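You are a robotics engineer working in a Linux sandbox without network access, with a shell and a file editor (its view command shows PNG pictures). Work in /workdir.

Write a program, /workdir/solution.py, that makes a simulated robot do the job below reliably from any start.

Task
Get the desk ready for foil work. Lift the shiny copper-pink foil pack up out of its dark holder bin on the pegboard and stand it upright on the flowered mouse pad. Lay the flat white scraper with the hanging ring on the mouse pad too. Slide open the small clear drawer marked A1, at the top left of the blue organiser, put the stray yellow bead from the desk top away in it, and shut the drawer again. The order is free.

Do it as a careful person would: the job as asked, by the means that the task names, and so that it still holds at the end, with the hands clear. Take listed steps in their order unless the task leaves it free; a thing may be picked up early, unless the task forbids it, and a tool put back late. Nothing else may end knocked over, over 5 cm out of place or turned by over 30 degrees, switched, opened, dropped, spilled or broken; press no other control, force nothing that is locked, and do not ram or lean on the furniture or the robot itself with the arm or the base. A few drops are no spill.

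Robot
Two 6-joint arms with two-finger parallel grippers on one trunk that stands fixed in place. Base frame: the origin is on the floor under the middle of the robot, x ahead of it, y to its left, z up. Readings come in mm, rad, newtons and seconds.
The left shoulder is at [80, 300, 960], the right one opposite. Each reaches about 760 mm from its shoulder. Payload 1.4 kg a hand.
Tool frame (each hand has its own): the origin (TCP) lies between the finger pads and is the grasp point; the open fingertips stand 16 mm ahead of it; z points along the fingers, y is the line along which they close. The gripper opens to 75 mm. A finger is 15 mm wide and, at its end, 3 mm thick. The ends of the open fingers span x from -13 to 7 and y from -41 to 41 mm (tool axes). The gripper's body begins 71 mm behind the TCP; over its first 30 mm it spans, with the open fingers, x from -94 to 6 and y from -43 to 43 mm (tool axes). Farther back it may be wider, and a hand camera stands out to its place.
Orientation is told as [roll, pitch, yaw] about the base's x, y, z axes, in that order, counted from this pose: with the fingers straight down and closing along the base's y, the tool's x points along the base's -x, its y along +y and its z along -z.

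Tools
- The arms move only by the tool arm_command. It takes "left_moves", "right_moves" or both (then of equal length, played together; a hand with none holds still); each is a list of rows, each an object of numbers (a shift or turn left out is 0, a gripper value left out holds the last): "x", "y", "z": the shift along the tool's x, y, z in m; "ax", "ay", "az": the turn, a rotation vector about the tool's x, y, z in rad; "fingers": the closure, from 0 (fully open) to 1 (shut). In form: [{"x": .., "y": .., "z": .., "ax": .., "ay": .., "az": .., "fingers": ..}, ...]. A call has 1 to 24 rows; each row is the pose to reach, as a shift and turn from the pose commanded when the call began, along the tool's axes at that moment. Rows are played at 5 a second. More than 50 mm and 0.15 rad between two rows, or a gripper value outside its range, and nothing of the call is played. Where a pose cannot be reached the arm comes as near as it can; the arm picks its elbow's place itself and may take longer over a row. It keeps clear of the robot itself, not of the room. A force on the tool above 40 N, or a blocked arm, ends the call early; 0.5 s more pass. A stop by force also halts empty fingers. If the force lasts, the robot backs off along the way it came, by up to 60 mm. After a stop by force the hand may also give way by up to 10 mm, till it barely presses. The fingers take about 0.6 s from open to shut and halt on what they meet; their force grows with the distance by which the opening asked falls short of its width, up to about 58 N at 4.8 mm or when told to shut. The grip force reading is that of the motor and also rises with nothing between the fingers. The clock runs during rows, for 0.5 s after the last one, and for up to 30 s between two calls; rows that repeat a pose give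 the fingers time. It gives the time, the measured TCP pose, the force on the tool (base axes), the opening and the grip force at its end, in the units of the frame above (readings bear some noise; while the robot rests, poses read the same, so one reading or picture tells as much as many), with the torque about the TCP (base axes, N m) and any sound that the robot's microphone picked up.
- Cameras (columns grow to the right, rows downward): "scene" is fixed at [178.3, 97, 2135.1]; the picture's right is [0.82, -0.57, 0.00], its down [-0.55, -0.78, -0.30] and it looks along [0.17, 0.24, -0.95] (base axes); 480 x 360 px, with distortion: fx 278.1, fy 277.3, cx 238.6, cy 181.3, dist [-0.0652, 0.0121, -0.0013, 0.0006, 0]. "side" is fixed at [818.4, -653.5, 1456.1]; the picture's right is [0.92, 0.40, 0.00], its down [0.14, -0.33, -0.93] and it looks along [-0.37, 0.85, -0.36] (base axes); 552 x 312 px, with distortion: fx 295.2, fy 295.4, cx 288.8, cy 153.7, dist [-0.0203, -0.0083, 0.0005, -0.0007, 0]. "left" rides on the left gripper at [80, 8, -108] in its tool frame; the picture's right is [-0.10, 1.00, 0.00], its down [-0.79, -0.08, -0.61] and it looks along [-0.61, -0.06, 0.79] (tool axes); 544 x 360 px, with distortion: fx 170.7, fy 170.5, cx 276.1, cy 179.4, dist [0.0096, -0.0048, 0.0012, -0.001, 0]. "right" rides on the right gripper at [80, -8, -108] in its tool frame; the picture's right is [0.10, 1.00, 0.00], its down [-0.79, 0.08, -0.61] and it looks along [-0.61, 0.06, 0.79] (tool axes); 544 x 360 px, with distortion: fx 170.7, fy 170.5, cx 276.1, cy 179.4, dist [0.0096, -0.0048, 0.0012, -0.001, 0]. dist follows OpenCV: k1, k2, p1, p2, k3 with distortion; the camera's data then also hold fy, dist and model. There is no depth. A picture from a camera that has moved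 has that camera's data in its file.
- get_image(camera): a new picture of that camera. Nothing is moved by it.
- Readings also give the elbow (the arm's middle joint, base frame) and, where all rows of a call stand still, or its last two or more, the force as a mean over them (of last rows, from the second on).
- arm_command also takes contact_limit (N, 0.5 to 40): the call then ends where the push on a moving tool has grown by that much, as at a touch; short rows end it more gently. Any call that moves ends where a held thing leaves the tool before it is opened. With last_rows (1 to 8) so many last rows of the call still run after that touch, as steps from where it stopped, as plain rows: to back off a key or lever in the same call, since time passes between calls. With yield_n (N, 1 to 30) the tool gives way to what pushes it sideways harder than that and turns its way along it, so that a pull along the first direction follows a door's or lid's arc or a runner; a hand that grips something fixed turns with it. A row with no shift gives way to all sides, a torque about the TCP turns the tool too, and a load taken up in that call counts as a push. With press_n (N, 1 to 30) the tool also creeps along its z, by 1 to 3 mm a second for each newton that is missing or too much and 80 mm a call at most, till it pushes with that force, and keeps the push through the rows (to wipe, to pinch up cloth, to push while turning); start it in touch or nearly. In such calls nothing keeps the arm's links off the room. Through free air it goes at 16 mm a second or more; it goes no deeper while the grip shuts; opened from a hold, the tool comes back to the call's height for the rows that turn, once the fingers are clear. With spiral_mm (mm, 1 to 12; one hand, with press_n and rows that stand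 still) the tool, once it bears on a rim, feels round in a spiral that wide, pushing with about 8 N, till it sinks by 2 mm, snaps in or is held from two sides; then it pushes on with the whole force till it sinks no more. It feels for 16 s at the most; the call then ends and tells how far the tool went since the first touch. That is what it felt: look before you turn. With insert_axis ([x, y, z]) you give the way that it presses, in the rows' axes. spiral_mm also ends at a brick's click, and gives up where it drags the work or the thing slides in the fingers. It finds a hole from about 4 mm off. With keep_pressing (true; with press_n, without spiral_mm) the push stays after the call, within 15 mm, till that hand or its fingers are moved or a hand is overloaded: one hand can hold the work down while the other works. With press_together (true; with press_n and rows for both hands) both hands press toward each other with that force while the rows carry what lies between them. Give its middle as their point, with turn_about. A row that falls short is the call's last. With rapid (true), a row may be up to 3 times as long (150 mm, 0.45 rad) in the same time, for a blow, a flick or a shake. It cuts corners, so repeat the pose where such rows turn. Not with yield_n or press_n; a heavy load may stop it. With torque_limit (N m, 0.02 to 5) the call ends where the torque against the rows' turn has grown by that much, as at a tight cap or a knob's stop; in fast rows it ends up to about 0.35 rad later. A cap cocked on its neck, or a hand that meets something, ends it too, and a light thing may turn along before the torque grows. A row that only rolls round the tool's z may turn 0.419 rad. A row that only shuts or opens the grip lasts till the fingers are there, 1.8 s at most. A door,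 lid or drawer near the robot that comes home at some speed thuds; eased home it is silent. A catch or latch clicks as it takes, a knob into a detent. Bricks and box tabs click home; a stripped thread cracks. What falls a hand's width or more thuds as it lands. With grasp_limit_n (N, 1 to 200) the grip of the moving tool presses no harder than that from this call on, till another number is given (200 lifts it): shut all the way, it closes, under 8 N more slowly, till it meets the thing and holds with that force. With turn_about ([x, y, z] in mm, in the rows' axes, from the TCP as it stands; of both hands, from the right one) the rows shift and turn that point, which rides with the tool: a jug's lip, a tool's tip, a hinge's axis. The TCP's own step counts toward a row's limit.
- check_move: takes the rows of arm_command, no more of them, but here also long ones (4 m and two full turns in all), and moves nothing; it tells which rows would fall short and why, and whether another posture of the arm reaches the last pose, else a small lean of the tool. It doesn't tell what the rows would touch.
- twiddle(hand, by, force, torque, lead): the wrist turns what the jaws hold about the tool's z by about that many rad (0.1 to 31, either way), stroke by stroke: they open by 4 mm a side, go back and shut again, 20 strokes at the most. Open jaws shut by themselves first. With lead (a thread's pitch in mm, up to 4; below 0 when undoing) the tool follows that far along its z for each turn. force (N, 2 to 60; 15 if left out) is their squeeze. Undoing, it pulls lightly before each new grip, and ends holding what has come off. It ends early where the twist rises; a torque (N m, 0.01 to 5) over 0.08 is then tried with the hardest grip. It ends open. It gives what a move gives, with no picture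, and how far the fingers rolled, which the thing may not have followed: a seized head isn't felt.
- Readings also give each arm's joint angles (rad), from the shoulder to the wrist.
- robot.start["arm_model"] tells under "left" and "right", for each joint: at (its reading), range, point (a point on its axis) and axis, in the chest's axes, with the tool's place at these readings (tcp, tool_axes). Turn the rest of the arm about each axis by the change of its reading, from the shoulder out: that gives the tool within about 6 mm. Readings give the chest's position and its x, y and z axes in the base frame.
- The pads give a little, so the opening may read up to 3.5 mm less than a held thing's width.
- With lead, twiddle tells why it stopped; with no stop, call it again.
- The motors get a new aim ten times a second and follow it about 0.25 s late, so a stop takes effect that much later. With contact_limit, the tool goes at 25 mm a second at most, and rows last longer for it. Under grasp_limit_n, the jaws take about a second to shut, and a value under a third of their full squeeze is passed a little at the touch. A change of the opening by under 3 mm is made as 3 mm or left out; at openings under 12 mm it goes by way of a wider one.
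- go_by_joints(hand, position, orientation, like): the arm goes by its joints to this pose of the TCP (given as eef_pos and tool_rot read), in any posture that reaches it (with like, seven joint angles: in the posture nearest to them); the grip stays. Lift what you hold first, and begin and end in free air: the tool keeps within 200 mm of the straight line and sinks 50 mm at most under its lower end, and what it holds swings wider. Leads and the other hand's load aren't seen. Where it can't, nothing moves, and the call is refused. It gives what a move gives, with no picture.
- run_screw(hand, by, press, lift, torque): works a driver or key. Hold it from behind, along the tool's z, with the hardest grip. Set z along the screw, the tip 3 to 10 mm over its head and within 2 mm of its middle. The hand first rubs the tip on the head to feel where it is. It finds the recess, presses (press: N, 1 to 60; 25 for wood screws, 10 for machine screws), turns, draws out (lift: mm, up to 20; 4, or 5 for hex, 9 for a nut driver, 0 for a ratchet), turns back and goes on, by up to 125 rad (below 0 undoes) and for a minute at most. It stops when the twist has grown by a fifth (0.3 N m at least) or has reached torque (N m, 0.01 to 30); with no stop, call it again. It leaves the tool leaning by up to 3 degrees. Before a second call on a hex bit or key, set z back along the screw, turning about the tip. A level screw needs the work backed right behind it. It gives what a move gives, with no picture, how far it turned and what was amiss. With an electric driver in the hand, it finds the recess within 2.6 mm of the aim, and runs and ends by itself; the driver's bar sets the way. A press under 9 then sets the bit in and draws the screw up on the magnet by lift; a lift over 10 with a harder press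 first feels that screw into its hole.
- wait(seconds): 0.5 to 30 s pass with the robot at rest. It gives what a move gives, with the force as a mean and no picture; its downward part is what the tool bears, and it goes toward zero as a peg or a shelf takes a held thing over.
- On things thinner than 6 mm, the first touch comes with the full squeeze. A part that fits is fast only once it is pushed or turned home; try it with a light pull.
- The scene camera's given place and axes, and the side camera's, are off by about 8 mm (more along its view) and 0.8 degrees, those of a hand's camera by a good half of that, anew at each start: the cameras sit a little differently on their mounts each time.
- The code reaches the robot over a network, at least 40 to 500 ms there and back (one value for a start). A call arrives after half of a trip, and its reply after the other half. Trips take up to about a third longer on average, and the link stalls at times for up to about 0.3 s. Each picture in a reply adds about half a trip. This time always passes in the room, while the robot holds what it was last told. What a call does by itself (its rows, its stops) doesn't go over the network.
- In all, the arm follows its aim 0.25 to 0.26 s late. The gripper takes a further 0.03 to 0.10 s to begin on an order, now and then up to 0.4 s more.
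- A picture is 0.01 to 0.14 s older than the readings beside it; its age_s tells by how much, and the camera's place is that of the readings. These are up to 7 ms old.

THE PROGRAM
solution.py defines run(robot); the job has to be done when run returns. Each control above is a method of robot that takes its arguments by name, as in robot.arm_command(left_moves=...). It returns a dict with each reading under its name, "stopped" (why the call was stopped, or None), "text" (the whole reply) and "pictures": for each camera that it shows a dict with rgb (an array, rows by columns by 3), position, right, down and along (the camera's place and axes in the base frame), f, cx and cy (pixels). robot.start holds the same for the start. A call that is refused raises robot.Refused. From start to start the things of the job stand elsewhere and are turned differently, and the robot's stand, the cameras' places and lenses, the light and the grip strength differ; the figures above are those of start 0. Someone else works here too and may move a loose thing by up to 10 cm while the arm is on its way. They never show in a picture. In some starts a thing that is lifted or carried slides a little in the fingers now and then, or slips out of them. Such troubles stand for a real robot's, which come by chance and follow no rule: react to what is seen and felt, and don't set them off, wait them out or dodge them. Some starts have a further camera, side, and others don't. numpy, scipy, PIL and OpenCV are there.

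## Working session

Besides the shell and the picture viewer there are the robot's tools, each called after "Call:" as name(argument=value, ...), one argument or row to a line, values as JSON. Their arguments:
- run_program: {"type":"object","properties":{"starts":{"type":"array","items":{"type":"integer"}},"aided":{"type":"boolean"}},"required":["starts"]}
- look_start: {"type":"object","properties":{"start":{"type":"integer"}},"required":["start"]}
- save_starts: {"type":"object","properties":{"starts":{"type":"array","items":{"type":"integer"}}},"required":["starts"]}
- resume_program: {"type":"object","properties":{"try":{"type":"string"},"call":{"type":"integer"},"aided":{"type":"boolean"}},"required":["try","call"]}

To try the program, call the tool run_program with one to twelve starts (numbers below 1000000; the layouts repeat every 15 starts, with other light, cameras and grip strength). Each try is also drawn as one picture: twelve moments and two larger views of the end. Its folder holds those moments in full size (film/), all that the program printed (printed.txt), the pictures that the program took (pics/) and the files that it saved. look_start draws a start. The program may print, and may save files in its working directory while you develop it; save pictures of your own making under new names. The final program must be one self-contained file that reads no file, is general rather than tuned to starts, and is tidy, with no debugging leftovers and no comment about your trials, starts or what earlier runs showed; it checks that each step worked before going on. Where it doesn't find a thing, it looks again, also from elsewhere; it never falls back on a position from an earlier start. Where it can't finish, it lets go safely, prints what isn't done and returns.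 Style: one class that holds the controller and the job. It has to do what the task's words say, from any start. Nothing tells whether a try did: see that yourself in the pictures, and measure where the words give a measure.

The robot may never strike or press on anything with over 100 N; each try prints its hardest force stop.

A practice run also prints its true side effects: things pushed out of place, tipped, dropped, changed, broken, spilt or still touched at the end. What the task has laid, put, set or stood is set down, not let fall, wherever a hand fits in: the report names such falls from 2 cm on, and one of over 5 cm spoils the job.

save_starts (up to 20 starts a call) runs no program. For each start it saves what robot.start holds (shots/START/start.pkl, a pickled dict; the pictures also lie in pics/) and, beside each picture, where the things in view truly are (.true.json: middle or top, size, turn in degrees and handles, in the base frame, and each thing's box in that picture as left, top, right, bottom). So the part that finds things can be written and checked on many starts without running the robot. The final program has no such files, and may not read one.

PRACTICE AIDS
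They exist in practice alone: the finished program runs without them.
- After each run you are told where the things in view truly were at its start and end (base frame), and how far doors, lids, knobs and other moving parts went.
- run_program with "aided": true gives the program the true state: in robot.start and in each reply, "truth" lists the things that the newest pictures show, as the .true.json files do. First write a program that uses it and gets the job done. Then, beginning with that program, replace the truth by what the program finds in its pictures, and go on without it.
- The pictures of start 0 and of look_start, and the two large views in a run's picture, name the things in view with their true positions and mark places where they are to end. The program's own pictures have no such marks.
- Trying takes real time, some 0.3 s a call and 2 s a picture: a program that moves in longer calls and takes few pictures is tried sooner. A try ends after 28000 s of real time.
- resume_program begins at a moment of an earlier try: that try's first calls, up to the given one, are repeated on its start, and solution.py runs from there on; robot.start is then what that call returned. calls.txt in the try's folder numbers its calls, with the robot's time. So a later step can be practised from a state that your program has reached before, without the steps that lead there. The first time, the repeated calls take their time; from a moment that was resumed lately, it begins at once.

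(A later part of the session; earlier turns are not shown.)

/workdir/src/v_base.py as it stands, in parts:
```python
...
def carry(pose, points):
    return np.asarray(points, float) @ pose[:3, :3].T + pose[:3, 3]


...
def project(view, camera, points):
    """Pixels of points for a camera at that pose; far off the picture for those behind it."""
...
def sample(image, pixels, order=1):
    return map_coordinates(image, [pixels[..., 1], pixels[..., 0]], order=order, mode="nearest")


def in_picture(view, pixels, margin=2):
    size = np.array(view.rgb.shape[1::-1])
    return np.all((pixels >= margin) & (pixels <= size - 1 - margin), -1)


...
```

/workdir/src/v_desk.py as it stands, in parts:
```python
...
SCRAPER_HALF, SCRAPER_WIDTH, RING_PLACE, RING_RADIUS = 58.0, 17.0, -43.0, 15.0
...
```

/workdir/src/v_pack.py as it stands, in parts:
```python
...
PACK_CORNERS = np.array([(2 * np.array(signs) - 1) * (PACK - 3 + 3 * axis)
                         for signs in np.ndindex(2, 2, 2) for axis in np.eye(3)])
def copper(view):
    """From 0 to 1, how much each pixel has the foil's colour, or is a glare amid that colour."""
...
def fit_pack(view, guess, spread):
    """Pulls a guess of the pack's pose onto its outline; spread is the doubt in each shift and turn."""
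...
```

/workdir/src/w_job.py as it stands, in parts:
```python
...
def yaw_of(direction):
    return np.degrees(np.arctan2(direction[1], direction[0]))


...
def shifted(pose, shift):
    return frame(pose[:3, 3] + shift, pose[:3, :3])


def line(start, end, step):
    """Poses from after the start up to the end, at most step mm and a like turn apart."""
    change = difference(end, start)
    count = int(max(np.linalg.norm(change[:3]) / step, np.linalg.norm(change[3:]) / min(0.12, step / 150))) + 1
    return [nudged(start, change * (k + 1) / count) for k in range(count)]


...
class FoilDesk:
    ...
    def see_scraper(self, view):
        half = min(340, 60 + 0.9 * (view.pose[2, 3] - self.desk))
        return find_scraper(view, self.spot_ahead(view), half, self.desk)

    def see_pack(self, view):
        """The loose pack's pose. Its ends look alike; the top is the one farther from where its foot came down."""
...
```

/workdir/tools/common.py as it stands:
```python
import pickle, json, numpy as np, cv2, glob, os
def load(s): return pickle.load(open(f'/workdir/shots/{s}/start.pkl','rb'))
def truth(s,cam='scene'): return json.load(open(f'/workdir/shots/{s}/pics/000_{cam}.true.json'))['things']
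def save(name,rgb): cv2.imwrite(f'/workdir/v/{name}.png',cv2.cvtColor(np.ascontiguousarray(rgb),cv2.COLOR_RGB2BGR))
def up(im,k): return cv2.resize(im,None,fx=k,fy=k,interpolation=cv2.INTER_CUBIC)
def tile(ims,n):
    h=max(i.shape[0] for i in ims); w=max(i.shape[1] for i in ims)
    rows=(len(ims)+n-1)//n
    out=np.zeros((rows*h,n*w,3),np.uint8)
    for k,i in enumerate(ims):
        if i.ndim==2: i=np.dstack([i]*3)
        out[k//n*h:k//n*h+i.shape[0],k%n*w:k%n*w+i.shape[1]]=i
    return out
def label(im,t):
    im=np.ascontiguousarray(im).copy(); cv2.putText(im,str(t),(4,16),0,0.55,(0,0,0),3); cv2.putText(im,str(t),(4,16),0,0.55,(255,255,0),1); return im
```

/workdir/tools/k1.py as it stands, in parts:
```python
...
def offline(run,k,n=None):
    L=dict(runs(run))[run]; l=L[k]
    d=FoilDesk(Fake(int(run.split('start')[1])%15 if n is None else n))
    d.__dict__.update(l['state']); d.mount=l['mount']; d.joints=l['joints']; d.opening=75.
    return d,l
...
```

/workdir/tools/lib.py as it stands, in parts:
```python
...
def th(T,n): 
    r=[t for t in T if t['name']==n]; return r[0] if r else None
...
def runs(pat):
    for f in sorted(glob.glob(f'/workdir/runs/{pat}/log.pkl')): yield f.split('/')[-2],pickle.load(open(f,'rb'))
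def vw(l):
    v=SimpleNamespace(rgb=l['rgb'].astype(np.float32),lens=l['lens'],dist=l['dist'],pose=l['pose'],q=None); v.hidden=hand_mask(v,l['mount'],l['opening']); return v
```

Call:
run_program(
  starts=[316,317,318,319,320,321,322],
)

```text
start 316: the program ran to its end; ended at 286 s after 288 calls; force stops 0; side effects: none; picture: runs/032_start316/film.png
truly, at the start (base frame, mm): foil flake pack middle [391.0, 729.0, 1244.0], turned -45.0 degrees; mouse pad middle [500.0, -30.0, 736.0], turned -107.0 degrees; scraper middle [432.0, 291.0, 739.0], turned -45.0 degrees; bead organiser drawer middle [660.0, 354.0, 907.0], slid to 0.0 (shut 0.0, open 101.0); chunky bead middle [303.0, 199.0, 743.0], turned 138.0 degrees; hand cream tube middle [624.0, 331.0, 1000.0], turned -61.0 degrees; bead organiser drawer middle [660.0, 354.0, 858.0], slid to 0.0 (shut 0.0, open 101.0); two-way radio volume knob middle [563.0, 514.0, 883.0], turned to 0.0 degrees (shut 0.0, open 120.0); two-way radio middle [604.0, 467.0, 872.0], turned -49.0 degrees; bead organiser drawer middle [660.0, 354.0, 809.0], slid to 0.0 (shut 0.0, open 101.0); two-way radio middle [555.0, 524.0, 872.0], turned -49.0 degrees; two-way radio talk button middle [536.0, 545.0, 837.0], slid to -0.0 (shut 0.0, open 3.0); spray glue can middle [686.0, -255.0, 870.0], turned -45.0 degrees; two-way radio volume knob middle [515.0, 570.0, 883.0], turned to 0.0 degrees (shut 0.0, open 120.0); bead organiser drawer middle [660.0, 354.0, 760.0], slid to 0.0 (shut 0.0, open 101.0); bead organiser drawer middle [697.0, 287.0, 907.0], slid to 0.0 (shut 0.0, open 101.0)
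truly, at the end (base frame, mm): foil flake pack middle [494.0, -54.0, 803.0], turned -130.0 degrees; mouse pad middle [500.0, -31.0, 736.0], turned -107.0 degrees; scraper middle [527.0, 36.0, 742.0], turned -107.0 degrees; bead organiser drawer middle [660.0, 354.0, 907.0], slid to 0.0 (shut 0.0, open 101.0); spray glue can middle [686.0, -255.0, 870.0], turned -45.0 degrees; sealed snap tub middle [732.0, -329.0, 834.0], turned -48.0 degrees; hand cream tube middle [624.0, 331.0, 1000.0], turned -61.0 degrees; sealed snap tub middle [732.0, -329.0, 768.0], turned -43.0 degrees; bead tube middle [679.0, 283.0, 907.0], turned 28.0 degrees; hand gel bottle middle [693.0, 203.0, 1003.0], turned -45.0 degrees; bead tube middle [641.0, 350.0, 808.0], turned 30.0 degrees; bead organiser drawer middle [660.0, 354.0, 858.0], slid to 0.0 (shut 0.0, open 101.0); bead tube middle [678.0, 284.0, 857.0], turned 30.0 degrees; bead organiser drawer middle [697.0, 287.0, 907.0], slid to 0.0 (shut 0.0, open 101.0); two-way radio middle [604.0, 467.0, 872.0], turned -49.0 degrees; bead organiser drawer middle [660.0, 354.0, 809.0], slid to 0.0 (shut 0.0, open 101.0)
truly, parts that move: bead organiser drawer slides from 0 (shut) to 101 (open) mm: 0 at the start, 0 to 87.8 on the way, 0 at the end; two-way radio volume knob turns from 0 (shut) to 120 (open) degrees: 0 at the start, 0 to 0 on the way, 0 at the end; two-way radio talk button slides from 0 (shut) to 3 (open) mm: -0 at the start, -0 to -0 on the way, -0 at the end; two-way radio volume knob turns from 0 (shut) to 120 (open) degrees: 0 at the start, 0 to 0 on the way, 0 at the end; two-way radio volume knob turns from 0 (shut) to 120 (open) degrees: 0 at the start, 0 to 0 on the way, 0 at the end; two-way radio volume knob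 turns from 0 (shut) to 120 (open) degrees: 0 at the start, 0 to 0 on the way, 0 at the end; pliers moving handle turns from 0 (shut) to 35 (open) degrees: -0 at the start, -0 to -0 on the way, -0 at the end
The desk is ready.

start 317: the program ran to its end; ended at 274 s after 299 calls; force stops 0; side effects: none; picture: runs/032_start317/film.png
truly, at the start (base frame, mm): foil flake pack middle [391.0, 658.0, 1244.0], turned -45.0 degrees; mouse pad middle [516.0, -58.0, 736.0], turned 112.0 degrees; scraper middle [432.0, 220.0, 739.0], turned -45.0 degrees; bead organiser drawer middle [660.0, 283.0, 907.0], slid to 0.0 (shut 0.0, open 101.0); chunky bead middle [328.0, 78.0, 743.0], turned 62.0 degrees; two-way radio volume knob middle [563.0, 443.0, 883.0], turned to 0.0 degrees (shut 0.0, open 120.0); two-way radio talk button middle [536.0, 474.0, 837.0], slid to -0.0 (shut 0.0, open 3.0); two-way radio middle [555.0, 453.0, 872.0], turned -49.0 degrees; two-way radio volume knob middle [515.0, 499.0, 883.0], turned to 0.0 degrees (shut 0.0, open 120.0); two-way radio middle [604.0, 396.0, 872.0], turned -49.0 degrees; two-way radio middle [506.0, 509.0, 872.0], turned -49.0 degrees; two-way radio talk button middle [488.0, 530.0, 837.0], slid to -0.0 (shut 0.0, open 3.0); hand cream tube middle [624.0, 260.0, 1000.0], turned -61.0 degrees; radio charger middle [530.0, 481.0, 757.0], turned -49.0 degrees; bead organiser drawer middle [660.0, 283.0, 858.0], slid to 0.0 (shut 0.0, open 101.0); bead organiser drawer middle [660.0, 283.0, 809.0], slid to 0.0 (shut 0.0, open 101.0)
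truly, at the end (base frame, mm): foil flake pack middle [549.0, 3.0, 803.0], turned -81.0 degrees; mouse pad middle [520.0, -57.0, 736.0], turned 112.0 degrees; scraper middle [482.0, -78.0, 742.0], turned -158.0 degrees; bead organiser drawer middle [660.0, 283.0, 907.0], slid to 0.0 (shut 0.0, open 101.0); chunky bead middle [652.0, 281.0, 907.0], turned 127.0 degrees; spray glue can middle [686.0, -325.0, 870.0], turned -45.0 degrees; hand cream tube middle [624.0, 260.0, 1000.0], turned -61.0 degrees; two-way radio volume knob middle [515.0, 499.0, 883.0], turned to 0.0 degrees (shut 0.0, open 120.0); sealed snap tub middle [732.0, -400.0, 834.0], turned -48.0 degrees; sealed snap tub middle [732.0, -400.0, 768.0], turned -43.0 degrees; two-way radio middle [555.0, 453.0, 872.0], turned -49.0 degrees; two-way radio middle [604.0, 396.0, 872.0], turned -49.0 degrees; two-way radio middle [506.0, 509.0, 872.0], turned -49.0 degrees; bead organiser drawer middle [660.0, 283.0, 858.0], slid to 0.0 (shut 0.0, open 101.0); bead organiser drawer middle [660.0, 283.0, 809.0], slid to 0.0 (shut 0.0, open 101.0); two-way radio middle [457.0, 565.0, 872.0], turned -49.0 degrees
truly, parts that move: bead organiser drawer slides from 0 (shut) to 101 (open) mm: 0 at the start, 0 to 87.6 on the way, 0 at the end; two-way radio volume knob turns from 0 (shut) to 120 (open) degrees: 0 at the start, 0 to 0 on the way, 0 at the end; two-way radio talk button slides from 0 (shut) to 3 (open) mm: -0 at the start, -0 to -0 on the way, -0 at the end; two-way radio volume knob turns from 0 (shut) to 120 (open) degrees: 0 at the start, 0 to 0 on the way, 0 at the end; two-way radio volume knob turns from 0 (shut) to 120 (open) degrees: 0 at the start, 0 to 0 on the way, 0 at the end; two-way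 radio volume knob turns from 0 (shut) to 120 (open) degrees: 0 at the start, 0 to 0 on the way, 0 at the end; vinyl plotter go button slides from 0 (shut) to 3 (open) mm: -0 at the start, -0 to -0 on the way, -0 at the end; two-way radio volume knob turns from 0 (shut) to 120 (open) degrees: 0 at the start, 0 to 0 on the way, 0 at the end
The desk is ready.

start 318: the program ran to its end; ended at 283 s after 293 calls; force stops 0; side effects: none; picture: runs/032_start318/film.png
truly, at the start (base frame, mm): foil flake pack middle [391.0, 588.0, 1244.0], turned -45.0 degrees; mouse pad middle [447.0, -127.0, 736.0], turned -131.0 degrees; scraper middle [432.0, 150.0, 739.0], turned -45.0 degrees; bead organiser drawer middle [660.0, 212.0, 907.0], slid to 0.0 (shut 0.0, open 101.0); chunky bead middle [412.0, 45.0, 743.0], turned -148.0 degrees; bead organiser top row first drawer top [661.0, 213.0, 897.0], turned -61.0 degrees; two-way radio middle [506.0, 438.0, 872.0], turned -49.0 degrees; two-way radio talk button middle [488.0, 459.0, 837.0], slid to -0.0 (shut 0.0, open 3.0); two-way radio middle [555.0, 382.0, 872.0], turned -49.0 degrees; two-way radio volume knob middle [465.0, 485.0, 883.0], turned to 0.0 degrees (shut 0.0, open 120.0); two-way radio middle [457.0, 495.0, 872.0], turned -49.0 degrees; radio charger middle [530.0, 410.0, 757.0], turned -49.0 degrees; two-way radio middle [604.0, 326.0, 872.0], turned -49.0 degrees; two-way radio talk button middle [438.0, 516.0, 837.0], slid to -0.0 (shut 0.0, open 3.0); hand cream tube middle [624.0, 189.0, 1000.0], turned -61.0 degrees; bead organiser drawer middle [660.0, 212.0, 858.0], slid to 0.0 (shut 0.0, open 101.0)
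truly, at the end (base frame, mm): foil flake pack middle [419.0, -133.0, 803.0], turned -141.0 degrees; mouse pad middle [447.0, -128.0, 736.0], turned -131.0 degrees; scraper middle [496.0, -75.0, 742.0], turned -131.0 degrees; bead organiser drawer middle [660.0, 212.0, 907.0], slid to 0.0 (shut 0.0, open 101.0); chunky bead middle [655.0, 208.0, 907.0], turned -83.0 degrees; bead organiser top row first drawer top [661.0, 213.0, 897.0], turned -61.0 degrees; spray glue can middle [686.0, -396.0, 870.0], turned -45.0 degrees; two-way radio middle [506.0, 438.0, 872.0], turned -49.0 degrees; hand cream tube middle [624.0, 189.0, 1000.0], turned -61.0 degrees; two-way radio middle [555.0, 382.0, 872.0], turned -49.0 degrees; two-way radio middle [457.0, 495.0, 872.0], turned -49.0 degrees; two-way radio middle [604.0, 326.0, 872.0], turned -49.0 degrees; radio charger middle [530.0, 410.0, 757.0], turned -49.0 degrees; sealed snap tub middle [732.0, -470.0, 834.0], turned -48.0 degrees; bead organiser drawer middle [660.0, 212.0, 858.0], slid to 0.0 (shut 0.0, open 101.0); washi tape middle [530.0, 449.0, 1187.0], turned -45.0 degrees
truly, parts that move: bead organiser drawer slides from 0 (shut) to 101 (open) mm: 0 at the start, 0 to 86.8 on the way, 0 at the end; two-way radio talk button slides from 0 (shut) to 3 (open) mm: -0 at the start, -0 to -0 on the way, -0 at the end; two-way radio volume knob turns from 0 (shut) to 120 (open) degrees: 0 at the start, 0 to 0 on the way, 0 at the end; two-way radio volume knob turns from 0 (shut) to 120 (open) degrees: 0 at the start, 0 to 0 on the way, 0 at the end; two-way radio volume knob turns from 0 (shut) to 120 (open) degrees: 0 at the start, 0 to 0 on the way, 0 at the end; vinyl plotter go button slides from 0 (shut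) to 3 (open) mm: -0 at the start, -0 to -0 on the way, -0 at the end; two-way radio volume knob turns from 0 (shut) to 120 (open) degrees: 0 at the start, 0 to 0 on the way, 0 at the end; two-way radio volume knob turns from 0 (shut) to 120 (open) degrees: 0 at the start, 0 to 0 on the way, 0 at the end
The desk is ready.

start 319: the program ran to its end; ended at 321 s after 286 calls; force stops 0; side effects: none; picture: runs/032_start319/film.png
truly, at the start (base frame, mm): foil flake pack middle [379.0, 652.0, 1244.0], turned 132.0 degrees; mouse pad middle [478.0, -27.0, 736.0], turned 172.0 degrees; scraper middle [432.0, 220.0, 739.0], turned -45.0 degrees; bead organiser drawer middle [660.0, 283.0, 907.0], slid to 0.0 (shut 0.0, open 101.0); chunky bead middle [305.0, 103.0, 743.0], turned -138.0 degrees; bead organiser top row first drawer top [661.0, 284.0, 897.0], turned -61.0 degrees; two-way radio talk button middle [536.0, 474.0, 837.0], slid to -0.0 (shut 0.0, open 3.0); two-way radio middle [555.0, 453.0, 872.0], turned -49.0 degrees; two-way radio volume knob middle [515.0, 499.0, 883.0], turned to 0.0 degrees (shut 0.0, open 120.0); two-way radio middle [604.0, 396.0, 872.0], turned -49.0 degrees; two-way radio middle [506.0, 509.0, 872.0], turned -49.0 degrees; two-way radio talk button middle [488.0, 530.0, 837.0], slid to -0.0 (shut 0.0, open 3.0); hand cream tube middle [624.0, 260.0, 1000.0], turned -61.0 degrees; radio charger middle [530.0, 481.0, 757.0], turned -49.0 degrees; bead organiser drawer middle [660.0, 283.0, 858.0], slid to 0.0 (shut 0.0, open 101.0); two-way radio volume knob middle [465.0, 556.0, 883.0], turned to 0.0 degrees (shut 0.0, open 120.0)
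truly, at the end (base frame, mm): foil flake pack middle [421.0, -67.0, 803.0], turned 4.0 degrees; mouse pad middle [478.0, -27.0, 736.0], turned 172.0 degrees; scraper middle [484.0, 14.0, 742.0], turned -98.0 degrees; bead organiser drawer middle [660.0, 283.0, 907.0], slid to 0.0 (shut 0.0, open 101.0); bead organiser top row first drawer top [661.0, 284.0, 897.0], turned -61.0 degrees; spray glue can middle [686.0, -325.0, 870.0], turned -45.0 degrees; hand cream tube middle [624.0, 260.0, 1000.0], turned -61.0 degrees; sealed snap tub middle [732.0, -400.0, 834.0], turned -48.0 degrees; sealed snap tub middle [732.0, -400.0, 768.0], turned -43.0 degrees; bead tube middle [641.0, 280.0, 857.0], turned 30.0 degrees; two-way radio middle [555.0, 453.0, 872.0], turned -49.0 degrees; two-way radio middle [506.0, 509.0, 872.0], turned -49.0 degrees; two-way radio middle [604.0, 396.0, 872.0], turned -49.0 degrees; bead organiser drawer middle [660.0, 283.0, 858.0], slid to 0.0 (shut 0.0, open 101.0); bead tube middle [641.0, 280.0, 808.0], turned 30.0 degrees; two-way radio middle [457.0, 565.0, 872.0], turned -49.0 degrees
truly, parts that move: bead organiser drawer slides from 0 (shut) to 101 (open) mm: 0 at the start, 0 to 88.1 on the way, 0 at the end; two-way radio talk button slides from 0 (shut) to 3 (open) mm: -0 at the start, -0 to -0 on the way, -0 at the end; two-way radio volume knob turns from 0 (shut) to 120 (open) degrees: 0 at the start, 0 to 0 on the way, 0 at the end; two-way radio volume knob turns from 0 (shut) to 120 (open) degrees: 0 at the start, 0 to 0 on the way, 0 at the end; two-way radio volume knob turns from 0 (shut) to 120 (open) degrees: 0 at the start, 0 to 0 on the way, 0 at the end; two-way radio volume knob turns from 0 (shut) to 120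 (open) degrees: 0 at the start, 0 to 0 on the way, 0 at the end; two-way radio volume knob turns from 0 (shut) to 120 (open) degrees: 0 at the start, 0 to 0 on the way, 0 at the end
The desk is ready.

start 320: the program ran to its end; ended at 389 s after 335 calls; force stops 0; side effects: none; picture: runs/032_start320/film.png
truly, at the start (base frame, mm): foil flake pack middle [462.0, 658.0, 1244.0], turned -45.0 degrees; mouse pad middle [608.0, -133.0, 736.0], turned 124.0 degrees; scraper middle [503.0, 220.0, 739.0], turned -45.0 degrees; bead organiser drawer middle [731.0, 283.0, 907.0], slid to 0.0 (shut 0.0, open 101.0); chunky bead middle [461.0, 52.0, 743.0], turned -146.0 degrees; bead organiser top row first drawer top [732.0, 284.0, 897.0], turned -61.0 degrees; two-way radio volume knob middle [585.0, 499.0, 883.0], turned to 0.0 degrees (shut 0.0, open 120.0); two-way radio middle [625.0, 453.0, 872.0], turned -49.0 degrees; two-way radio middle [577.0, 509.0, 872.0], turned -49.0 degrees; two-way radio talk button middle [558.0, 530.0, 837.0], slid to -0.0 (shut 0.0, open 3.0); two-way radio volume knob middle [536.0, 556.0, 883.0], turned to 0.0 degrees (shut 0.0, open 120.0); two-way radio middle [675.0, 396.0, 872.0], turned -49.0 degrees; radio charger middle [601.0, 481.0, 757.0], turned -49.0 degrees; two-way radio middle [528.0, 565.0, 872.0], turned -49.0 degrees; two-way radio talk button middle [509.0, 586.0, 837.0], slid to -0.0 (shut 0.0, open 3.0); hand cream tube middle [695.0, 260.0, 1000.0], turned -61.0 degrees
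truly, at the end (base frame, mm): foil flake pack middle [602.0, -78.0, 803.0], turned -86.0 degrees; mouse pad middle [608.0, -133.0, 736.0], turned 124.0 degrees; scraper middle [549.0, -128.0, 742.0], turned -146.0 degrees; bead organiser drawer middle [731.0, 283.0, 907.0], slid to 0.0 (shut 0.0, open 101.0); chunky bead middle [723.0, 282.0, 907.0], turned -78.0 degrees; bead organiser top row first drawer top [732.0, 284.0, 897.0], turned -61.0 degrees; spray glue can middle [757.0, -325.0, 870.0], turned -45.0 degrees; hand cream tube middle [695.0, 260.0, 1000.0], turned -61.0 degrees; sealed snap tub middle [803.0, -400.0, 834.0], turned -48.0 degrees; two-way radio middle [577.0, 509.0, 872.0], turned -49.0 degrees; two-way radio middle [625.0, 453.0, 872.0], turned -49.0 degrees; sealed snap tub middle [803.0, -400.0, 768.0], turned -43.0 degrees; two-way radio middle [528.0, 565.0, 872.0], turned -49.0 degrees; two-way radio middle [675.0, 396.0, 872.0], turned -49.0 degrees; bead organiser drawer middle [731.0, 283.0, 858.0], slid to 0.0 (shut 0.0, open 101.0); radio charger middle [601.0, 481.0, 757.0], turned -49.0 degrees
truly, parts that move: bead organiser drawer slides from 0 (shut) to 101 (open) mm: 0 at the start, 0 to 85.2 on the way, 0 at the end; two-way radio volume knob turns from 0 (shut) to 120 (open) degrees: 0 at the start, 0 to 0 on the way, 0 at the end; two-way radio talk button slides from 0 (shut) to 3 (open) mm: -0 at the start, -0 to -0 on the way, -0 at the end; two-way radio volume knob turns from 0 (shut) to 120 (open) degrees: 0 at the start, 0 to 0 on the way, 0 at the end; vinyl plotter go button slides from 0 (shut) to 3 (open) mm: -0 at the start, -0 to -0 on the way, -0 at the end; two-way radio volume knob turns from 0 (shut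) to 120 (open) degrees: 0 at the start, 0 to 0 on the way, 0 at the end; vinyl plotter load button slides from 0 (shut) to 3 (open) mm: -0 at the start, -0 to -0 on the way, -0 at the end; two-way radio volume knob turns from 0 (shut) to 120 (open) degrees: 0 at the start, 0 to 0 on the way, 0 at the end
lay_scraper: the scraper isn't where it was seen
The desk is ready.

start 321: the program ran to its end; ended at 506 s after 439 calls; force stops 0; side effects: none; picture: runs/032_start321/film.png
truly, at the start (base frame, mm): foil flake pack middle [426.0, 694.0, 1244.0], turned -45.0 degrees; mouse pad middle [574.0, -34.0, 736.0], turned 131.0 degrees; scraper middle [468.0, 256.0, 739.0], turned -45.0 degrees; bead organiser drawer middle [696.0, 318.0, 907.0], slid to 0.0 (shut 0.0, open 101.0); chunky bead middle [360.0, 67.0, 743.0], turned 78.0 degrees; two-way radio volume knob middle [598.0, 478.0, 883.0], turned to 0.0 degrees (shut 0.0, open 120.0); two-way radio talk button middle [572.0, 509.0, 837.0], slid to -0.0 (shut 0.0, open 3.0); two-way radio middle [590.0, 488.0, 872.0], turned -49.0 degrees; two-way radio volume knob middle [550.0, 534.0, 883.0], turned to 0.0 degrees (shut 0.0, open 120.0); two-way radio middle [639.0, 432.0, 872.0], turned -49.0 degrees; hand cream tube middle [660.0, 295.0, 1000.0], turned -61.0 degrees; two-way radio middle [541.0, 544.0, 872.0], turned -49.0 degrees; two-way radio talk button middle [523.0, 565.0, 837.0], slid to -0.0 (shut 0.0, open 3.0); bead organiser drawer middle [696.0, 318.0, 858.0], slid to 0.0 (shut 0.0, open 101.0); radio charger middle [566.0, 516.0, 757.0], turned -49.0 degrees; bead organiser drawer middle [696.0, 318.0, 809.0], slid to 0.0 (shut 0.0, open 101.0)
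truly, at the end (base frame, mm): foil flake pack middle [641.0, -77.0, 803.0], turned -144.0 degrees; mouse pad middle [575.0, -34.0, 736.0], turned 131.0 degrees; scraper middle [514.0, -40.0, 742.0], turned -140.0 degrees; bead organiser drawer middle [696.0, 318.0, 907.0], slid to 0.0 (shut 0.0, open 101.0); spray glue can middle [721.0, -290.0, 870.0], turned -45.0 degrees; hand cream tube middle [660.0, 295.0, 1000.0], turned -61.0 degrees; sealed snap tub middle [767.0, -364.0, 834.0], turned -48.0 degrees; sealed snap tub middle [767.0, -364.0, 768.0], turned -43.0 degrees; two-way radio volume knob middle [598.0, 478.0, 883.0], turned to 0.0 degrees (shut 0.0, open 120.0); two-way radio volume knob middle [550.0, 534.0, 883.0], turned to 0.0 degrees (shut 0.0, open 120.0); vinyl plotter go button middle [346.0, 622.0, 882.0], slid to -0.0 (shut 0.0, open 3.0); two-way radio middle [590.0, 488.0, 872.0], turned -49.0 degrees; two-way radio volume knob middle [501.0, 591.0, 883.0], turned to 0.0 degrees (shut 0.0, open 120.0); bead organiser drawer middle [696.0, 318.0, 858.0], slid to 0.0 (shut 0.0, open 101.0); two-way radio middle [639.0, 432.0, 872.0], turned -49.0 degrees; two-way radio middle [541.0, 544.0, 872.0], turned -49.0 degrees
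truly, parts that move: bead organiser drawer slides from 0 (shut) to 101 (open) mm: 0 at the start, 0 to 86.6 on the way, 0 at the end; two-way radio volume knob turns from 0 (shut) to 120 (open) degrees: 0 at the start, 0 to 0 on the way, 0 at the end; two-way radio talk button slides from 0 (shut) to 3 (open) mm: -0 at the start, -0 to -0 on the way, -0 at the end; two-way radio volume knob turns from 0 (shut) to 120 (open) degrees: 0 at the start, 0 to 0 on the way, 0 at the end; vinyl plotter go button slides from 0 (shut) to 3 (open) mm: -0 at the start, -0 to -0 on the way, -0 at the end; two-way radio volume knob turns from 0 (shut) to 120 (open) degrees: 0 at the start, 0 to 0 on the way, 0 at the end; two-way radio volume knob turns from 0 (shut) to 120 (open) degrees: 0 at the start, 0 to 0 on the way, 0 at the end; two-way radio volume knob turns from 0 (shut) to 120 (open) degrees: 0 at the start, 0 to 0 on the way, 0 at the end
stand_pack: the foil pack isn't seen standing
stand_pack: the foil pack isn't in sight
stand_pack: the foil pack isn't in sight
stand_pack: the foil pack isn't in sight
stand_pack: the foil pack isn't in sight
Not done: the foil pack upright on the mouse pad.

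start 322: the program ran to its end; ended at 331 s after 288 calls; force stops 0; side effects: none; picture: runs/032_start322/film.png
truly, at the start (base frame, mm): foil flake pack middle [356.0, 694.0, 1244.0], turned -45.0 degrees; mouse pad middle [521.0, -5.0, 736.0], turned -40.0 degrees; scraper middle [397.0, 256.0, 739.0], turned -45.0 degrees; bead organiser drawer middle [625.0, 318.0, 907.0], slid to 0.0 (shut 0.0, open 101.0); chunky bead middle [306.0, 15.0, 743.0], turned -50.0 degrees; hand cream tube middle [589.0, 295.0, 1000.0], turned -61.0 degrees; two-way radio volume knob middle [528.0, 478.0, 883.0], turned to 0.0 degrees (shut 0.0, open 120.0); two-way radio middle [568.0, 432.0, 872.0], turned -49.0 degrees; bead organiser drawer middle [625.0, 318.0, 858.0], slid to 0.0 (shut 0.0, open 101.0); two-way radio middle [519.0, 488.0, 872.0], turned -49.0 degrees; bead organiser drawer middle [625.0, 318.0, 809.0], slid to 0.0 (shut 0.0, open 101.0); two-way radio talk button middle [501.0, 509.0, 837.0], slid to -0.0 (shut 0.0, open 3.0); two-way radio volume knob middle [479.0, 534.0, 883.0], turned to 0.0 degrees (shut 0.0, open 120.0); spray glue can middle [651.0, -290.0, 870.0], turned -45.0 degrees; bead organiser drawer middle [625.0, 318.0, 760.0], slid to 0.0 (shut 0.0, open 101.0); two-way radio middle [471.0, 544.0, 872.0], turned -49.0 degrees
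truly, at the end (base frame, mm): foil flake pack middle [479.0, 54.0, 803.0], turned -121.0 degrees; mouse pad middle [520.0, -8.0, 736.0], turned -40.0 degrees; scraper middle [494.0, -41.0, 742.0], turned -130.0 degrees; bead organiser drawer middle [625.0, 319.0, 907.0], slid to 0.0 (shut 0.0, open 101.0); chunky bead middle [620.0, 316.0, 907.0], turned 28.0 degrees; spray glue can middle [651.0, -290.0, 870.0], turned -45.0 degrees; hand cream tube middle [589.0, 295.0, 1000.0], turned -61.0 degrees; sealed snap tub middle [697.0, -364.0, 834.0], turned -48.0 degrees; sealed snap tub middle [697.0, -364.0, 768.0], turned -43.0 degrees; bead organiser drawer middle [625.0, 319.0, 858.0], slid to 0.0 (shut 0.0, open 101.0); hand gel bottle middle [657.0, 168.0, 1003.0], turned -45.0 degrees; two-way radio middle [568.0, 432.0, 872.0], turned -49.0 degrees; bead organiser drawer middle [662.0, 252.0, 907.0], slid to 0.0 (shut 0.0, open 101.0); two-way radio middle [519.0, 488.0, 872.0], turned -49.0 degrees; bead organiser drawer middle [625.0, 319.0, 809.0], slid to 0.0 (shut 0.0, open 101.0); bead organiser drawer middle [662.0, 252.0, 858.0], slid to 0.0 (shut 0.0, open 101.0)
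truly, parts that move: bead organiser drawer slides from 0 (shut) to 101 (open) mm: 0 at the start, 0 to 87.6 on the way, 0 at the end; two-way radio volume knob turns from 0 (shut) to 120 (open) degrees: 0 at the start, 0 to 0 on the way, 0 at the end; two-way radio talk button slides from 0 (shut) to 3 (open) mm: -0 at the start, -0 to -0 on the way, -0 at the end; two-way radio volume knob turns from 0 (shut) to 120 (open) degrees: 0 at the start, 0 to 0 on the way, 0 at the end; two-way radio volume knob turns from 0 (shut) to 120 (open) degrees: 0 at the start, 0 to 0 on the way, 0 at the end; two-way radio volume knob turns from 0 (shut) to 120 (open) degrees: 0 at the start, 0 to 0 on the way, 0 at the end; pliers moving handle turns from 0 (shut) to 35 (open) degrees: -0 at the start, -0 to -0 on the way, -0 at the end
The desk is ready.
```

```bash
cd /workdir/tools; grep -h -o "shifts .*" ../runs/032_*/trace.txt | awk -F, '{print NF}' | sort | uniq -c; grep -h -o "shifts .*,.*" ../runs/032_*/trace.txt | head; grep -n "TROUBLE" -m1 -B9 -A12 ../runs/032_start321/trace.txt | cut -c1-200; python - <<'E'
from k1 import *
run='032_start321'; L=dict(runs(run))[run]
k0=min(k for k,l in enumerate(L) if l['state']['pack'] is not None)
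ims=[]
for k in range(k0,k0+12):
    d,l=offline(run,k); d.last_held=np.eye(4); v=vw(l)
    if k==k0: s=fit_pack(v,d.pack,np.array([10, 10, 6, 0.02, 0.02, 0.1])); print('fit',d.pack[:3,3],s,v.q)
    p=d.see_pack(v); print(k,l['tag'][:22],l['tool'][:3,3],v.q[0],None if v.q[1] is None else v.q[1][:3,3])
    if k in (k0,k0+1,k0+2):
        c=project(v,v.pose,np.array([641,-77,803.])); x0=int(np.clip(c[0]-100,0,344)); y0=int(np.clip(c[1]-80,0,200))
        im=up(l['rgb'][y0:y0+160,x0:x0+200],2).copy(); e=up(np.dstack([(255*copper(v)).astype(np.uint8)]*3)[y0:y0+160,x0:x0+200],2).copy()
        h=cv2.convexHull(((project(v,v.pose,carry(L[k0]['state']['pack'],PACK_CORNERS))-[x0,y0])*2).astype(np.int32)); cv2.polylines(e,[h],True,(0,255,0))
        ims.append(np.vstack([label(im[::-1,::-1].copy(),str(k)),e[::-1,::-1]]))
save('a',np.hstack(ims))
E
```

```text
    323 1
      1 2
      1 3
shifts [1.9, 0.48]
shifts [0.95, 0.89, 0.1]
135-#254 t277 take_shelved_pack:1447<stand_pack:1510 at [ 351.8  378.8 1198.8] [15. 75.] lag [ 2.2  0.9 -0.4] F [0.2, 3.0, 4.5] w 58.7 7.2  
136-#256 LOOK 35 take_shelved_pack:1448<stand_pack:1510 shifts [0.03]
137-#258 t283 set_down:1234<stand_pack:1520 at [636.5 -76.6 888.5] [-53.  78.] lag [0.9 0.  2.6] F [-6.5, 3.7, 0.5] w 57.9 10.9  
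138-#259 t284 set_down:1235<stand_pack:1520 settle 1 err [ 0.4 -0.2  2.5] lead [-1.2  0.2 -3.5] F [-6.0, 3.1, 1.4] w 57.9
139-#266 t292 set_down:1236<stand_pack:1520 FEEL 26.7 err [ 2.1 -4.5 26.6] lead [ -3.4   3.9 -26.2] F [-10.6, 4.7, 6.9] gap/lead 45.9/6 38.8/8 29.0/7 28.5/12 27.7/17 27.2/22 26.6/26
140-#267 t294 ease_off:969<set_down:1238 at [637.1 -80.9 859.5] [-54.  80.] lag [ 2.8 -3.7  4.9] F [2.8, -2.3, -2.5] w 57.9 10.2  
141-#268 t296 release:982<set_down:1239 at [636.8 -81.1 859. ] [-54.  80.] lag [ 2.5 -3.9  4.4] F [-2.4, 1.1, 0.4] w 74.8 0.0  
142-#269 t300 back_away:1246<stand_pack:1521 at [587.3 -12.5 910. ] [-54.  79.] lag [ 1.5 -1.9 -8.2] F [5.1, -2.6, -2.2] w 74.8 0.1  
143-#271 LOOK 36 stand_pack:1523 shifts [0.03]
144:TROUBLE stand_pack RuntimeError("the foil pack isn't seen standing") 
145-#272 t302 retreat:987 at [587.3 -12.4 909.9] [-54.  79.] lag [ 1.5 -1.8 -8.3] F [4.3, -2.3, -1.3] w 74.8 0.1  
146-#273 t304 retreat:989 at [559.9  25.  912.6] [-54.  79.] lag [ 1.3 -2.6 -6.7] F [4.4, -2.8, -1.4] w 74.8 0.1  
147-#274 t306 stand_pack:1506 at [559.9  25.1 912.6] [-54.  78.] lag [ 1.3 -2.5 -6.7] F [3.9, -2.2, -2.4] w 74.8 0.1  
148-#276 t308 search:1125<search_desk:1133 at [496.7  13.8 956.8] [-33.  26.] lag [1.  0.5 3.6] F [-3.4, 1.2, 0.7] w 74.8 0.1  
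149-#278 LOOK 37 search:1126<search_desk:1133 shifts [0.03]
150-#280 t311 search:1125<search_desk:1133 at [515.   -0.2 957.7] [-34.  26.] lag [1.2 0.3 4.5] F [-3.4, 2.5, -0.2] w 74.8 0.0  
151-#282 LOOK 38 search:1126<search_desk:1133 shifts [0.03]
152-#284 t316 search:1125<search_desk:1133 at [306.4 234.8 973.9] [-15.  20.] lag [ 4.5 -0.4  0.7] F [2.6, -0.8, 0.5] w 74.8 0.1  
153-#286 LOOK 39 search:1126<search_desk:1133 shifts [0.03]
154-#288 t320 search:1125<search_desk:1133 at [290.8  69.  951.9] [-45.  29.] lag [-2.1  1.8 -1.4] F [-2.9, 2.6, -2.0] w 74.8 0.2  
155-#290 LOOK 40 search:1126<search_desk:1133 shifts [0.04]
156-#292 t325 search:1125<search_desk:1133 at [328.3 297.1 953.2] [-80.  -0.] lag [-1.6 -3.2 -0.1] F [-2.0, -0.8, -0.8] w 74.8 0.1  
fit [638.9 -83.4 803.2] None ([np.int64(5), np.int64(29)], 46, 58)
36 stand_pack:1523 [586.4 -12.8 910.6] 0 None
37 search:1126<search_des [496.2  13.4 956.4] 0.44 [648.8 -94.9 799.8]
38 search:1126<search_des [514.5  -0.2 957.9] 0.44 [ 718.  -138.3  764.8]
39 search:1126<search_des [306.2 234.4 973.7] 0.22 [ 448.3 -195.   764.8]
40 search:1126<search_des [290.4  68.7 952. ] 0.35 [ 770.9 -361.1  764.8]
41 search:1126<search_des [327.4 297.3 952.8] 0.23 [294.5 -24.7 747.3]
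42 search:1126<search_des [277.1 336.4 924.4] 0.0 [263.5  28.  799.8]
43 search:1126<search_des [273.4 -70.1 933.6] 0.48 [645.  -90.1 799.8]
44 search:1126<search_des [404.5  98.4 915.6] 0.49 [651.3 -95.  799.8]
45 search:1126<search_des [300.2 207.6 884.5] 0.17 [ 169.4 -212.5  799.8]
46 search:1126<search_des [492.8  12.8 956.6] 0.46 [646.8 -94.5 799.8]
47 search:1126<search_des [514.3  -0.2 956.1] 0.45 [ 729.2 -171.4  747.3]
```

View /workdir/v/a.png

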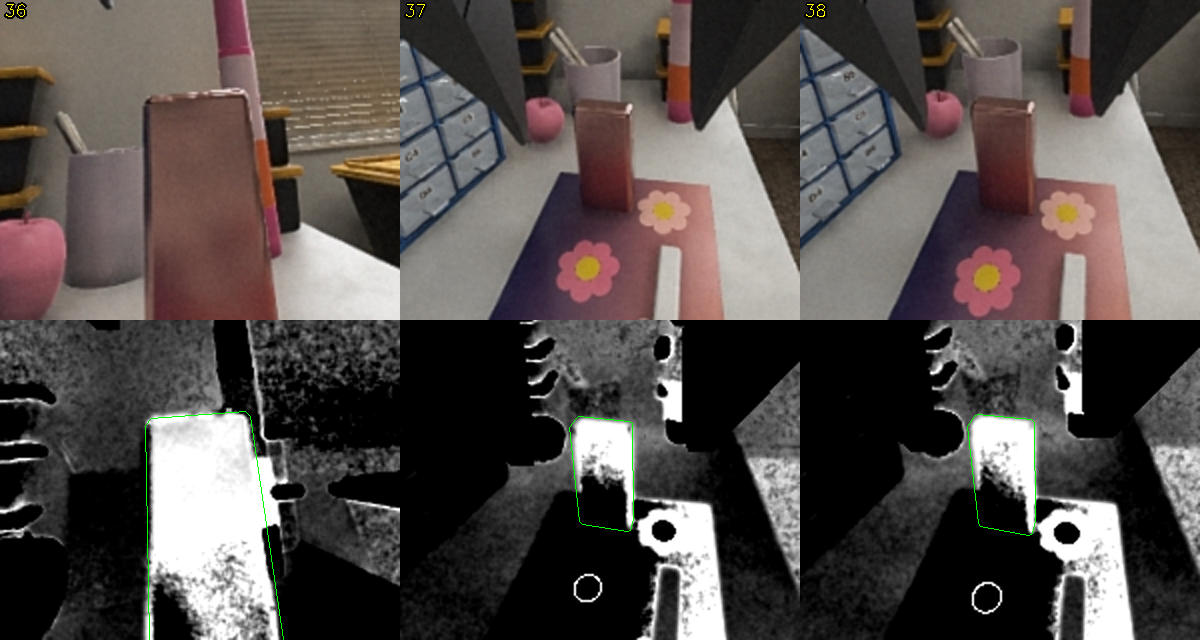

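```bash
cd /workdir/tools; cat > k10.py <<'E'
from lib import *
P=[];N=[]
for name,L in runs('0[1-3][0-9]_*'):
    if not isinstance(L[0],dict) or 'state' not in L[0]: continue
    for k,l in enumerate(L):
        p=l['state']['pack']
        if p is not None and l['tag'].startswith('stand_pack'):
            v=vw(l); c=copper(v); t=th(l['truth'] or [],'foil flake pack')
            def fill(p):
                px=project(v,v.pose,carry(p,[(x,0,z) for x in (-18,-9,0,9,18) for z in (15,25,35,45,55)])); ok=in_picture(v,px)&(sample(v.hidden.astype(np.float32),px)<.5)
                return sample(c,px).mean(), ok.mean()
            f=fill(p); s=fit_pack(v,p,np.array([10,10,6,.02,.02,.1]))
            P.append(f"{name[:3]}/{name[9:]} {f[0]:.2f}{'' if f[1]==1 else '/%.1f'%f[1]}{'' if s is not None else ' nofit'}{'' if not t or t['tilt']<5 else ' FELL'}")
            N+=[fill(shifted(p,sg*75*p[:3,0]))[0] for sg in (1,-1)]
print(' | '.join(P)); print(np.sort(N)[-15:].round(2).tolist(),len(N))
E
python k10.py; grep -n "TROUBLE" -m1 -B22 -A22 ../runs/032_start320/trace.txt | cut -c1-130
```

```text
011/1 0.84 | 011/1 1.00 | 011/5 0.94 | 011/5 1.00 | 012/11 0.85 | 012/11 0.97 | 012/12 0.91 | 012/12 0.91 | 012/2 0.96 | 012/2 1.00 | 012/6 0.86 | 012/6 0.94 | 012/7 0.95 | 012/7 1.00 | 012/9 0.87 | 012/9 0.97 | 014/100 0.87 | 014/100 1.00 | 014/101 0.82 | 014/101 1.00 | 014/102 0.92 | 014/102 1.00 | 014/103 0.95 | 014/103 1.00 | 014/105 0.94 | 014/105 0.99 | 014/106 0.85 | 014/106 1.00 | 014/107 0.95 | 014/107 1.00 | 014/108 0.94 | 014/108 1.00 | 014/109 0.90 | 014/109 0.99 | 014/110 0.82 | 014/110 1.00 | 014/111 0.97 | 014/111 0.84 | 015/102 0.90 | 015/104 0.78 | 015/110 0.96 | 015/111 0.94 | 016/200 0.95 | 016/201 0.95 | 016/202 0.98 | 016/203 0.96 | 016/204 0.91 | 016/205 1.00 | 016/206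 0.88 | 016/207 0.98 | 016/208 0.94 | 016/209 0.90 | 016/210 0.94 | 016/211 0.87 | 018/203 0.97 | 018/205 1.00 | 018/208 0.93 | 018/209 0.86 | 019/0 0.96 | 019/12 0.92 | 019/5 0.96 | 020/1 0.86 | 020/8 0.94 | 021/8 0.94 | 022/8 0.93 | 023/3 0.80 nofit FELL | 024/300 0.99 | 024/301 0.83 | 024/302 0.96 | 024/303 0.93 | 024/304 0.84 | 024/305 0.98 | 024/306 0.89 | 024/307 1.00 | 025/200 0.99 | 025/202 0.99 | 025/204 0.91 | 026/200 0.95 | 026/202 0.99 | 027/0 0.90 | 028/8 0.98 | 029/3 0.85 | 030/308 0.91 | 030/309 0.89 | 030/310 0.96 | 030/311 0.87 | 030/312 0.93 | 030/313 0.94 | 030/314 0.94 | 030/315 0.93 | 032/316 0.83 | 032/317 0.96 | 032/318 0.90 | 032/319 0.82 | 032/320 0.99 | 032/321 0.98 nofit | 032/322 0.98
[0.4699999988079071, 0.5, 0.5199999809265137, 0.5299999713897705, 0.5400000214576721, 0.550000011920929, 0.550000011920929, 0.5699999928474426, 0.5699999928474426, 0.5799999833106995, 0.6100000143051147, 0.6100000143051147, 0.6499999761581421, 0.8100000023841858, 0.8199999928474426] 194
87-#156 t164 shut_drawer:1315 at [655.2 244.9 906.5] [29. 64.] lag [-7.9 -2.4  2.7] F [-10.0, 0.8, 1.1] w 21.1 58.0  ['heard: thud
88-#158 t166 shut_drawer:1315 FEEL inf err [ 1.5  2.1 -0.5] lead [10.2  3.7 -2.5] F [-13.5, 0.0, 2.1] gap/lead 79.1/6 71.3/7 62.0/
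89-#159 t169 leave_tab:1295<shut_drawer:1316 at [654.8 244.1 907.4] [29. 64.] lag [-10.9  -4.7   3.5] F [1.0, -0.7, -0.3] w 44.1 0
90-#160 t171 leave_tab:1296<shut_drawer:1316 at [616.  223.2 899.7] [29. 63.] lag [ 0.6  0.9 -7.6] F [6.0, -1.8, -0.4] w 44.1 0.0 
91-#162 t174 inspect_drawer:1272<inspect_drawer:1628 at [620.9 224.8 986.9] [29. 41.] lag [ 0.4 -0.2  6.8] F [-8.4, 1.3, -3.9] w 4
92-#164 LOOK 24 inspect_drawer:1273<inspect_drawer:1628 shifts [0.03]
93-   DRAWER -0.25 mark 1.0 q 0.81
94-#166 t178 search:1125<search_desk:1133 at [507.8 -49.5 904.9] [-38.  26.] lag [1.8 0.4 3.9] F [-4.5, 3.5, -0.5] w 44.1 0.0  
95-#168 LOOK 25 search:1126<search_desk:1133 shifts [0.02]
96-#170 t182 search:1125<search_desk:1133 at [414.9 236.1 899.3] [-10.  24.] lag [-0.5 -1.6 -1.9] F [3.6, -2.2, 0.5] w 44.1 0.0  
97-#172 LOOK 26 search:1126<search_desk:1133 shifts [0.03]
98-#173 t185 hover:1196<pick:1209 at [415.  236.  899.2] [-10.  24.] lag [-0.4 -1.7 -2. ] F [3.1, -0.3, 1.1] w 75.0 0.1  
99-#176 t189 hover:1198<pick:1209 at [496.6 217.9 799.4] [45. 45.] lag [0.2 0.2 2. ] F [-1.9, 3.1, 1.4] w 75.0 0.1  
100-#178 LOOK 27 hover:1199<pick:1209 shifts [0.03]
101-#181 t199 hover:1198<pick:1209 at [422.9 188.7 793.3] [ 0. 44.] lag [-0.2  0.7 -4.2] F [2.6, -1.5, -2.0] w 75.0 0.0  
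102-#183 LOOK 28 hover:1199<pick:1209 shifts [0.03]
103-#186 t204 hover:1198<pick:1209 at [495.5 210.5 799.1] [44. 45.] lag [-1.8 -3.   1.7] F [-4.5, 1.2, 0.9] w 75.0 0.0  
104-#188 LOOK 29 hover:1199<pick:1209 shifts [0.04]
105-#191 t213 hover:1198<pick:1209 at [423.3 189.7 792.7] [ 0. 45.] lag [-0.2  0.  -4.8] F [3.0, -1.1, -2.6] w 75.0 0.0  
106-#193 LOOK 30 hover:1199<pick:1209 shifts [0.02]
107-#196 t218 hover:1198<pick:1209 at [497.2 212.3 798.4] [45. 45.] lag [-0.7 -3.2  1. ] F [-1.1, 1.4, 0.7] w 75.0 0.1  
108-#198 LOOK 31 hover:1199<pick:1209 shifts [0.06]
109:TROUBLE lay_scraper RuntimeError("the scraper isn't where it was seen") 
110-#199 t221 retreat:987 at [497.3 212.3 798.3] [45. 45.] lag [-0.6 -3.2  0.9] F [-3.5, 1.1, 0.7] w 75.0 0.1  
111-#200 t223 retreat:989 at [472.1 189.1 827.1] [45. 44.] lag [ 0.2  1.4 -6.5] F [1.3, -0.3, -2.0] w 75.0 0.1  
112-#202 t227 search:1125<search_desk:1133 at [491.6 -37.9 905.4] [-38.  26.] lag [2.3 2.7 4.2] F [-7.3, 5.8, -1.4] w 75.0 0.0  
113-#204 LOOK 32 search:1126<search_desk:1133 shifts [0.03]
114-#206 t231 search:1125<search_desk:1133 at [414.9 240.7 899.5] [-10.  25.] lag [ 1.3  1.7 -1.6] F [-0.9, 0.5, -0.1] w 75.0 0.1 
115-#208 LOOK 33 search:1126<search_desk:1133 shifts [0.03]
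116-#209 t233 hover:1196<pick:1209 at [414.9 240.9 899.6] [-10.  25.] lag [ 1.3  1.9 -1.5] F [1.5, -0.5, 0.0] w 75.0 0.1  
117-#212 t238 hover:1198<pick:1209 at [496.4 219.2 799.8] [44. 45.] lag [0.3 1.5 2.4] F [-3.0, 3.4, 1.9] w 75.0 0.1  
118-#214 LOOK 34 hover:1199<pick:1209 shifts [0.04]
119-#217 t242 pick:1211<lay_scraper:1393 at [495.5 213.3 778.2] [44. 45.] lag [0.5 1.  4.8] F [-2.1, 1.0, 2.5] w 46.0 0.0  
120-#218 t243 pick:1212<lay_scraper:1393 settle 1 err [0.2 0.8 0.3] lead [-0.6 -1.6 -4.2] F [-1.1, 1.5, 1.4] w 46.0
121-#229 t257 pick:1213<lay_scraper:1393 FEEL -0.4 err [ 0.8  0.8 -0.3] lead [ -3.6  -0.5 -13.5] F [-3.1, 0.9, 6.6] gap/lead 20.6/
122-#231 LOOK 35 pick:1215<lay_scraper:1393 shifts [0.04]
123-#232 t259 ease_off:969<pick:1219 at [495.9 213.1 747.9] [45. 46.] lag [3.7 0.5 4.1] F [0.1, -1.3, 1.4] w 46.0 0.0  
124-#232 t259 pick:1220<lay_scraper:1393 settle 0 err [-0.5 -0.6  0.8] lead [-3.7 -0.5 -4.1] F [0.1, -1.3, 1.4] w 46.0
125-#233 t262 grip:1227<pick:1221 at [495.4 213.2 747.9] [45. 46.] lag [3.2 0.6 4.1] F [-1.6, 1.6, 1.6] w 19.0 23.6  
126-#234 t264 pick:1222<lay_scraper:1393 at [491.9 214.7 789.2] [45. 46.] lag [-3.4  1.5 -8.8] F [-1.5, 1.1, -1.2] w 19.0 23.4  
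127-#236 t268 search:1125<search_desk:1133 at [488.9 -37.4 905.8] [-38.  26.] lag [0.9 2.5 4.9] F [-2.2, 2.0, -1.8] w 19.0 23.3  
128-#238 LOOK 36 search:1126<search_desk:1133 shifts [0.03]
129-#241 t271 set_down:1234<lay_scraper:1400 at [ 540.6 -116.3  810.6] [-55.  46.] lag [-1.4  4.6  5. ] F [-3.4, 3.3, 0.7] w 19.0 
130-#242 t272 set_down:1235<lay_scraper:1400 settle 1 err [-0.6  1.7 -0.7] lead [ 1.6 -5.3 -2.3] F [-11.2, 9.1, 0.9] w 19.0
131-#255 t290 set_down:1236<lay_scraper:1400 FEEL 2.7 err [ 0.8 -1.9  2.6] lead [ -2.6   0.8 -14.9] F [-8.3, 6.9, 5.7] gap/lead 43
```

```bash
cd /workdir/tools; python - <<'E'
from k1 import *
ims=[]
for run,k in (('032_start320',27),('032_start320',34),('032_start320',28)):
    d,l=offline(run,k); v=vw(l); s=d.see_scraper(v); print(k,v.q,s[:3,3],yaw_of(s[:3,0]))
    im=l['rgb'].copy(); im[v.hidden,2]=120
    px=project(v,v.pose,carry(s,[(-SCRAPER_HALF,0,0),(SCRAPER_HALF,0,0)])); cv2.line(im,tuple(px[0].astype(int)),tuple(px[1].astype(int)),(0,255,0))
    ims.append(label(im[::-1,::-1].copy(),str(k)))
L=dict(runs('023_start3'))['023_start3']
for k,l in enumerate(L):
    p=l['state']['pack']
    if p is not None and l['tag'].startswith('stand_pack'):
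        v=vw(l); im=l['rgb'].copy(); h=cv2.convexHull(project(v,v.pose,carry(p,PACK_CORNERS)).astype(np.int32)); cv2.polylines(im,[h],True,(0,255,0)); ims.append(label(im[::-1,::-1].copy(),f'023/3 {k}')); print(th(l['truth'],'foil flake pack')['tilt'],th(l['truth'],'foil flake pack')['centre'])
save('a',tile(ims,2))
E
```

```text
27 0.75 [427.6 187.9 735.2] 179.59754614545548
34 0.72 [500.9 218.2 735.2] 44.75894439170175
28 0.57 [503.2 219.4 735.2] 44.887472347071764
180 [441.0, -159.0, 803.0]
```

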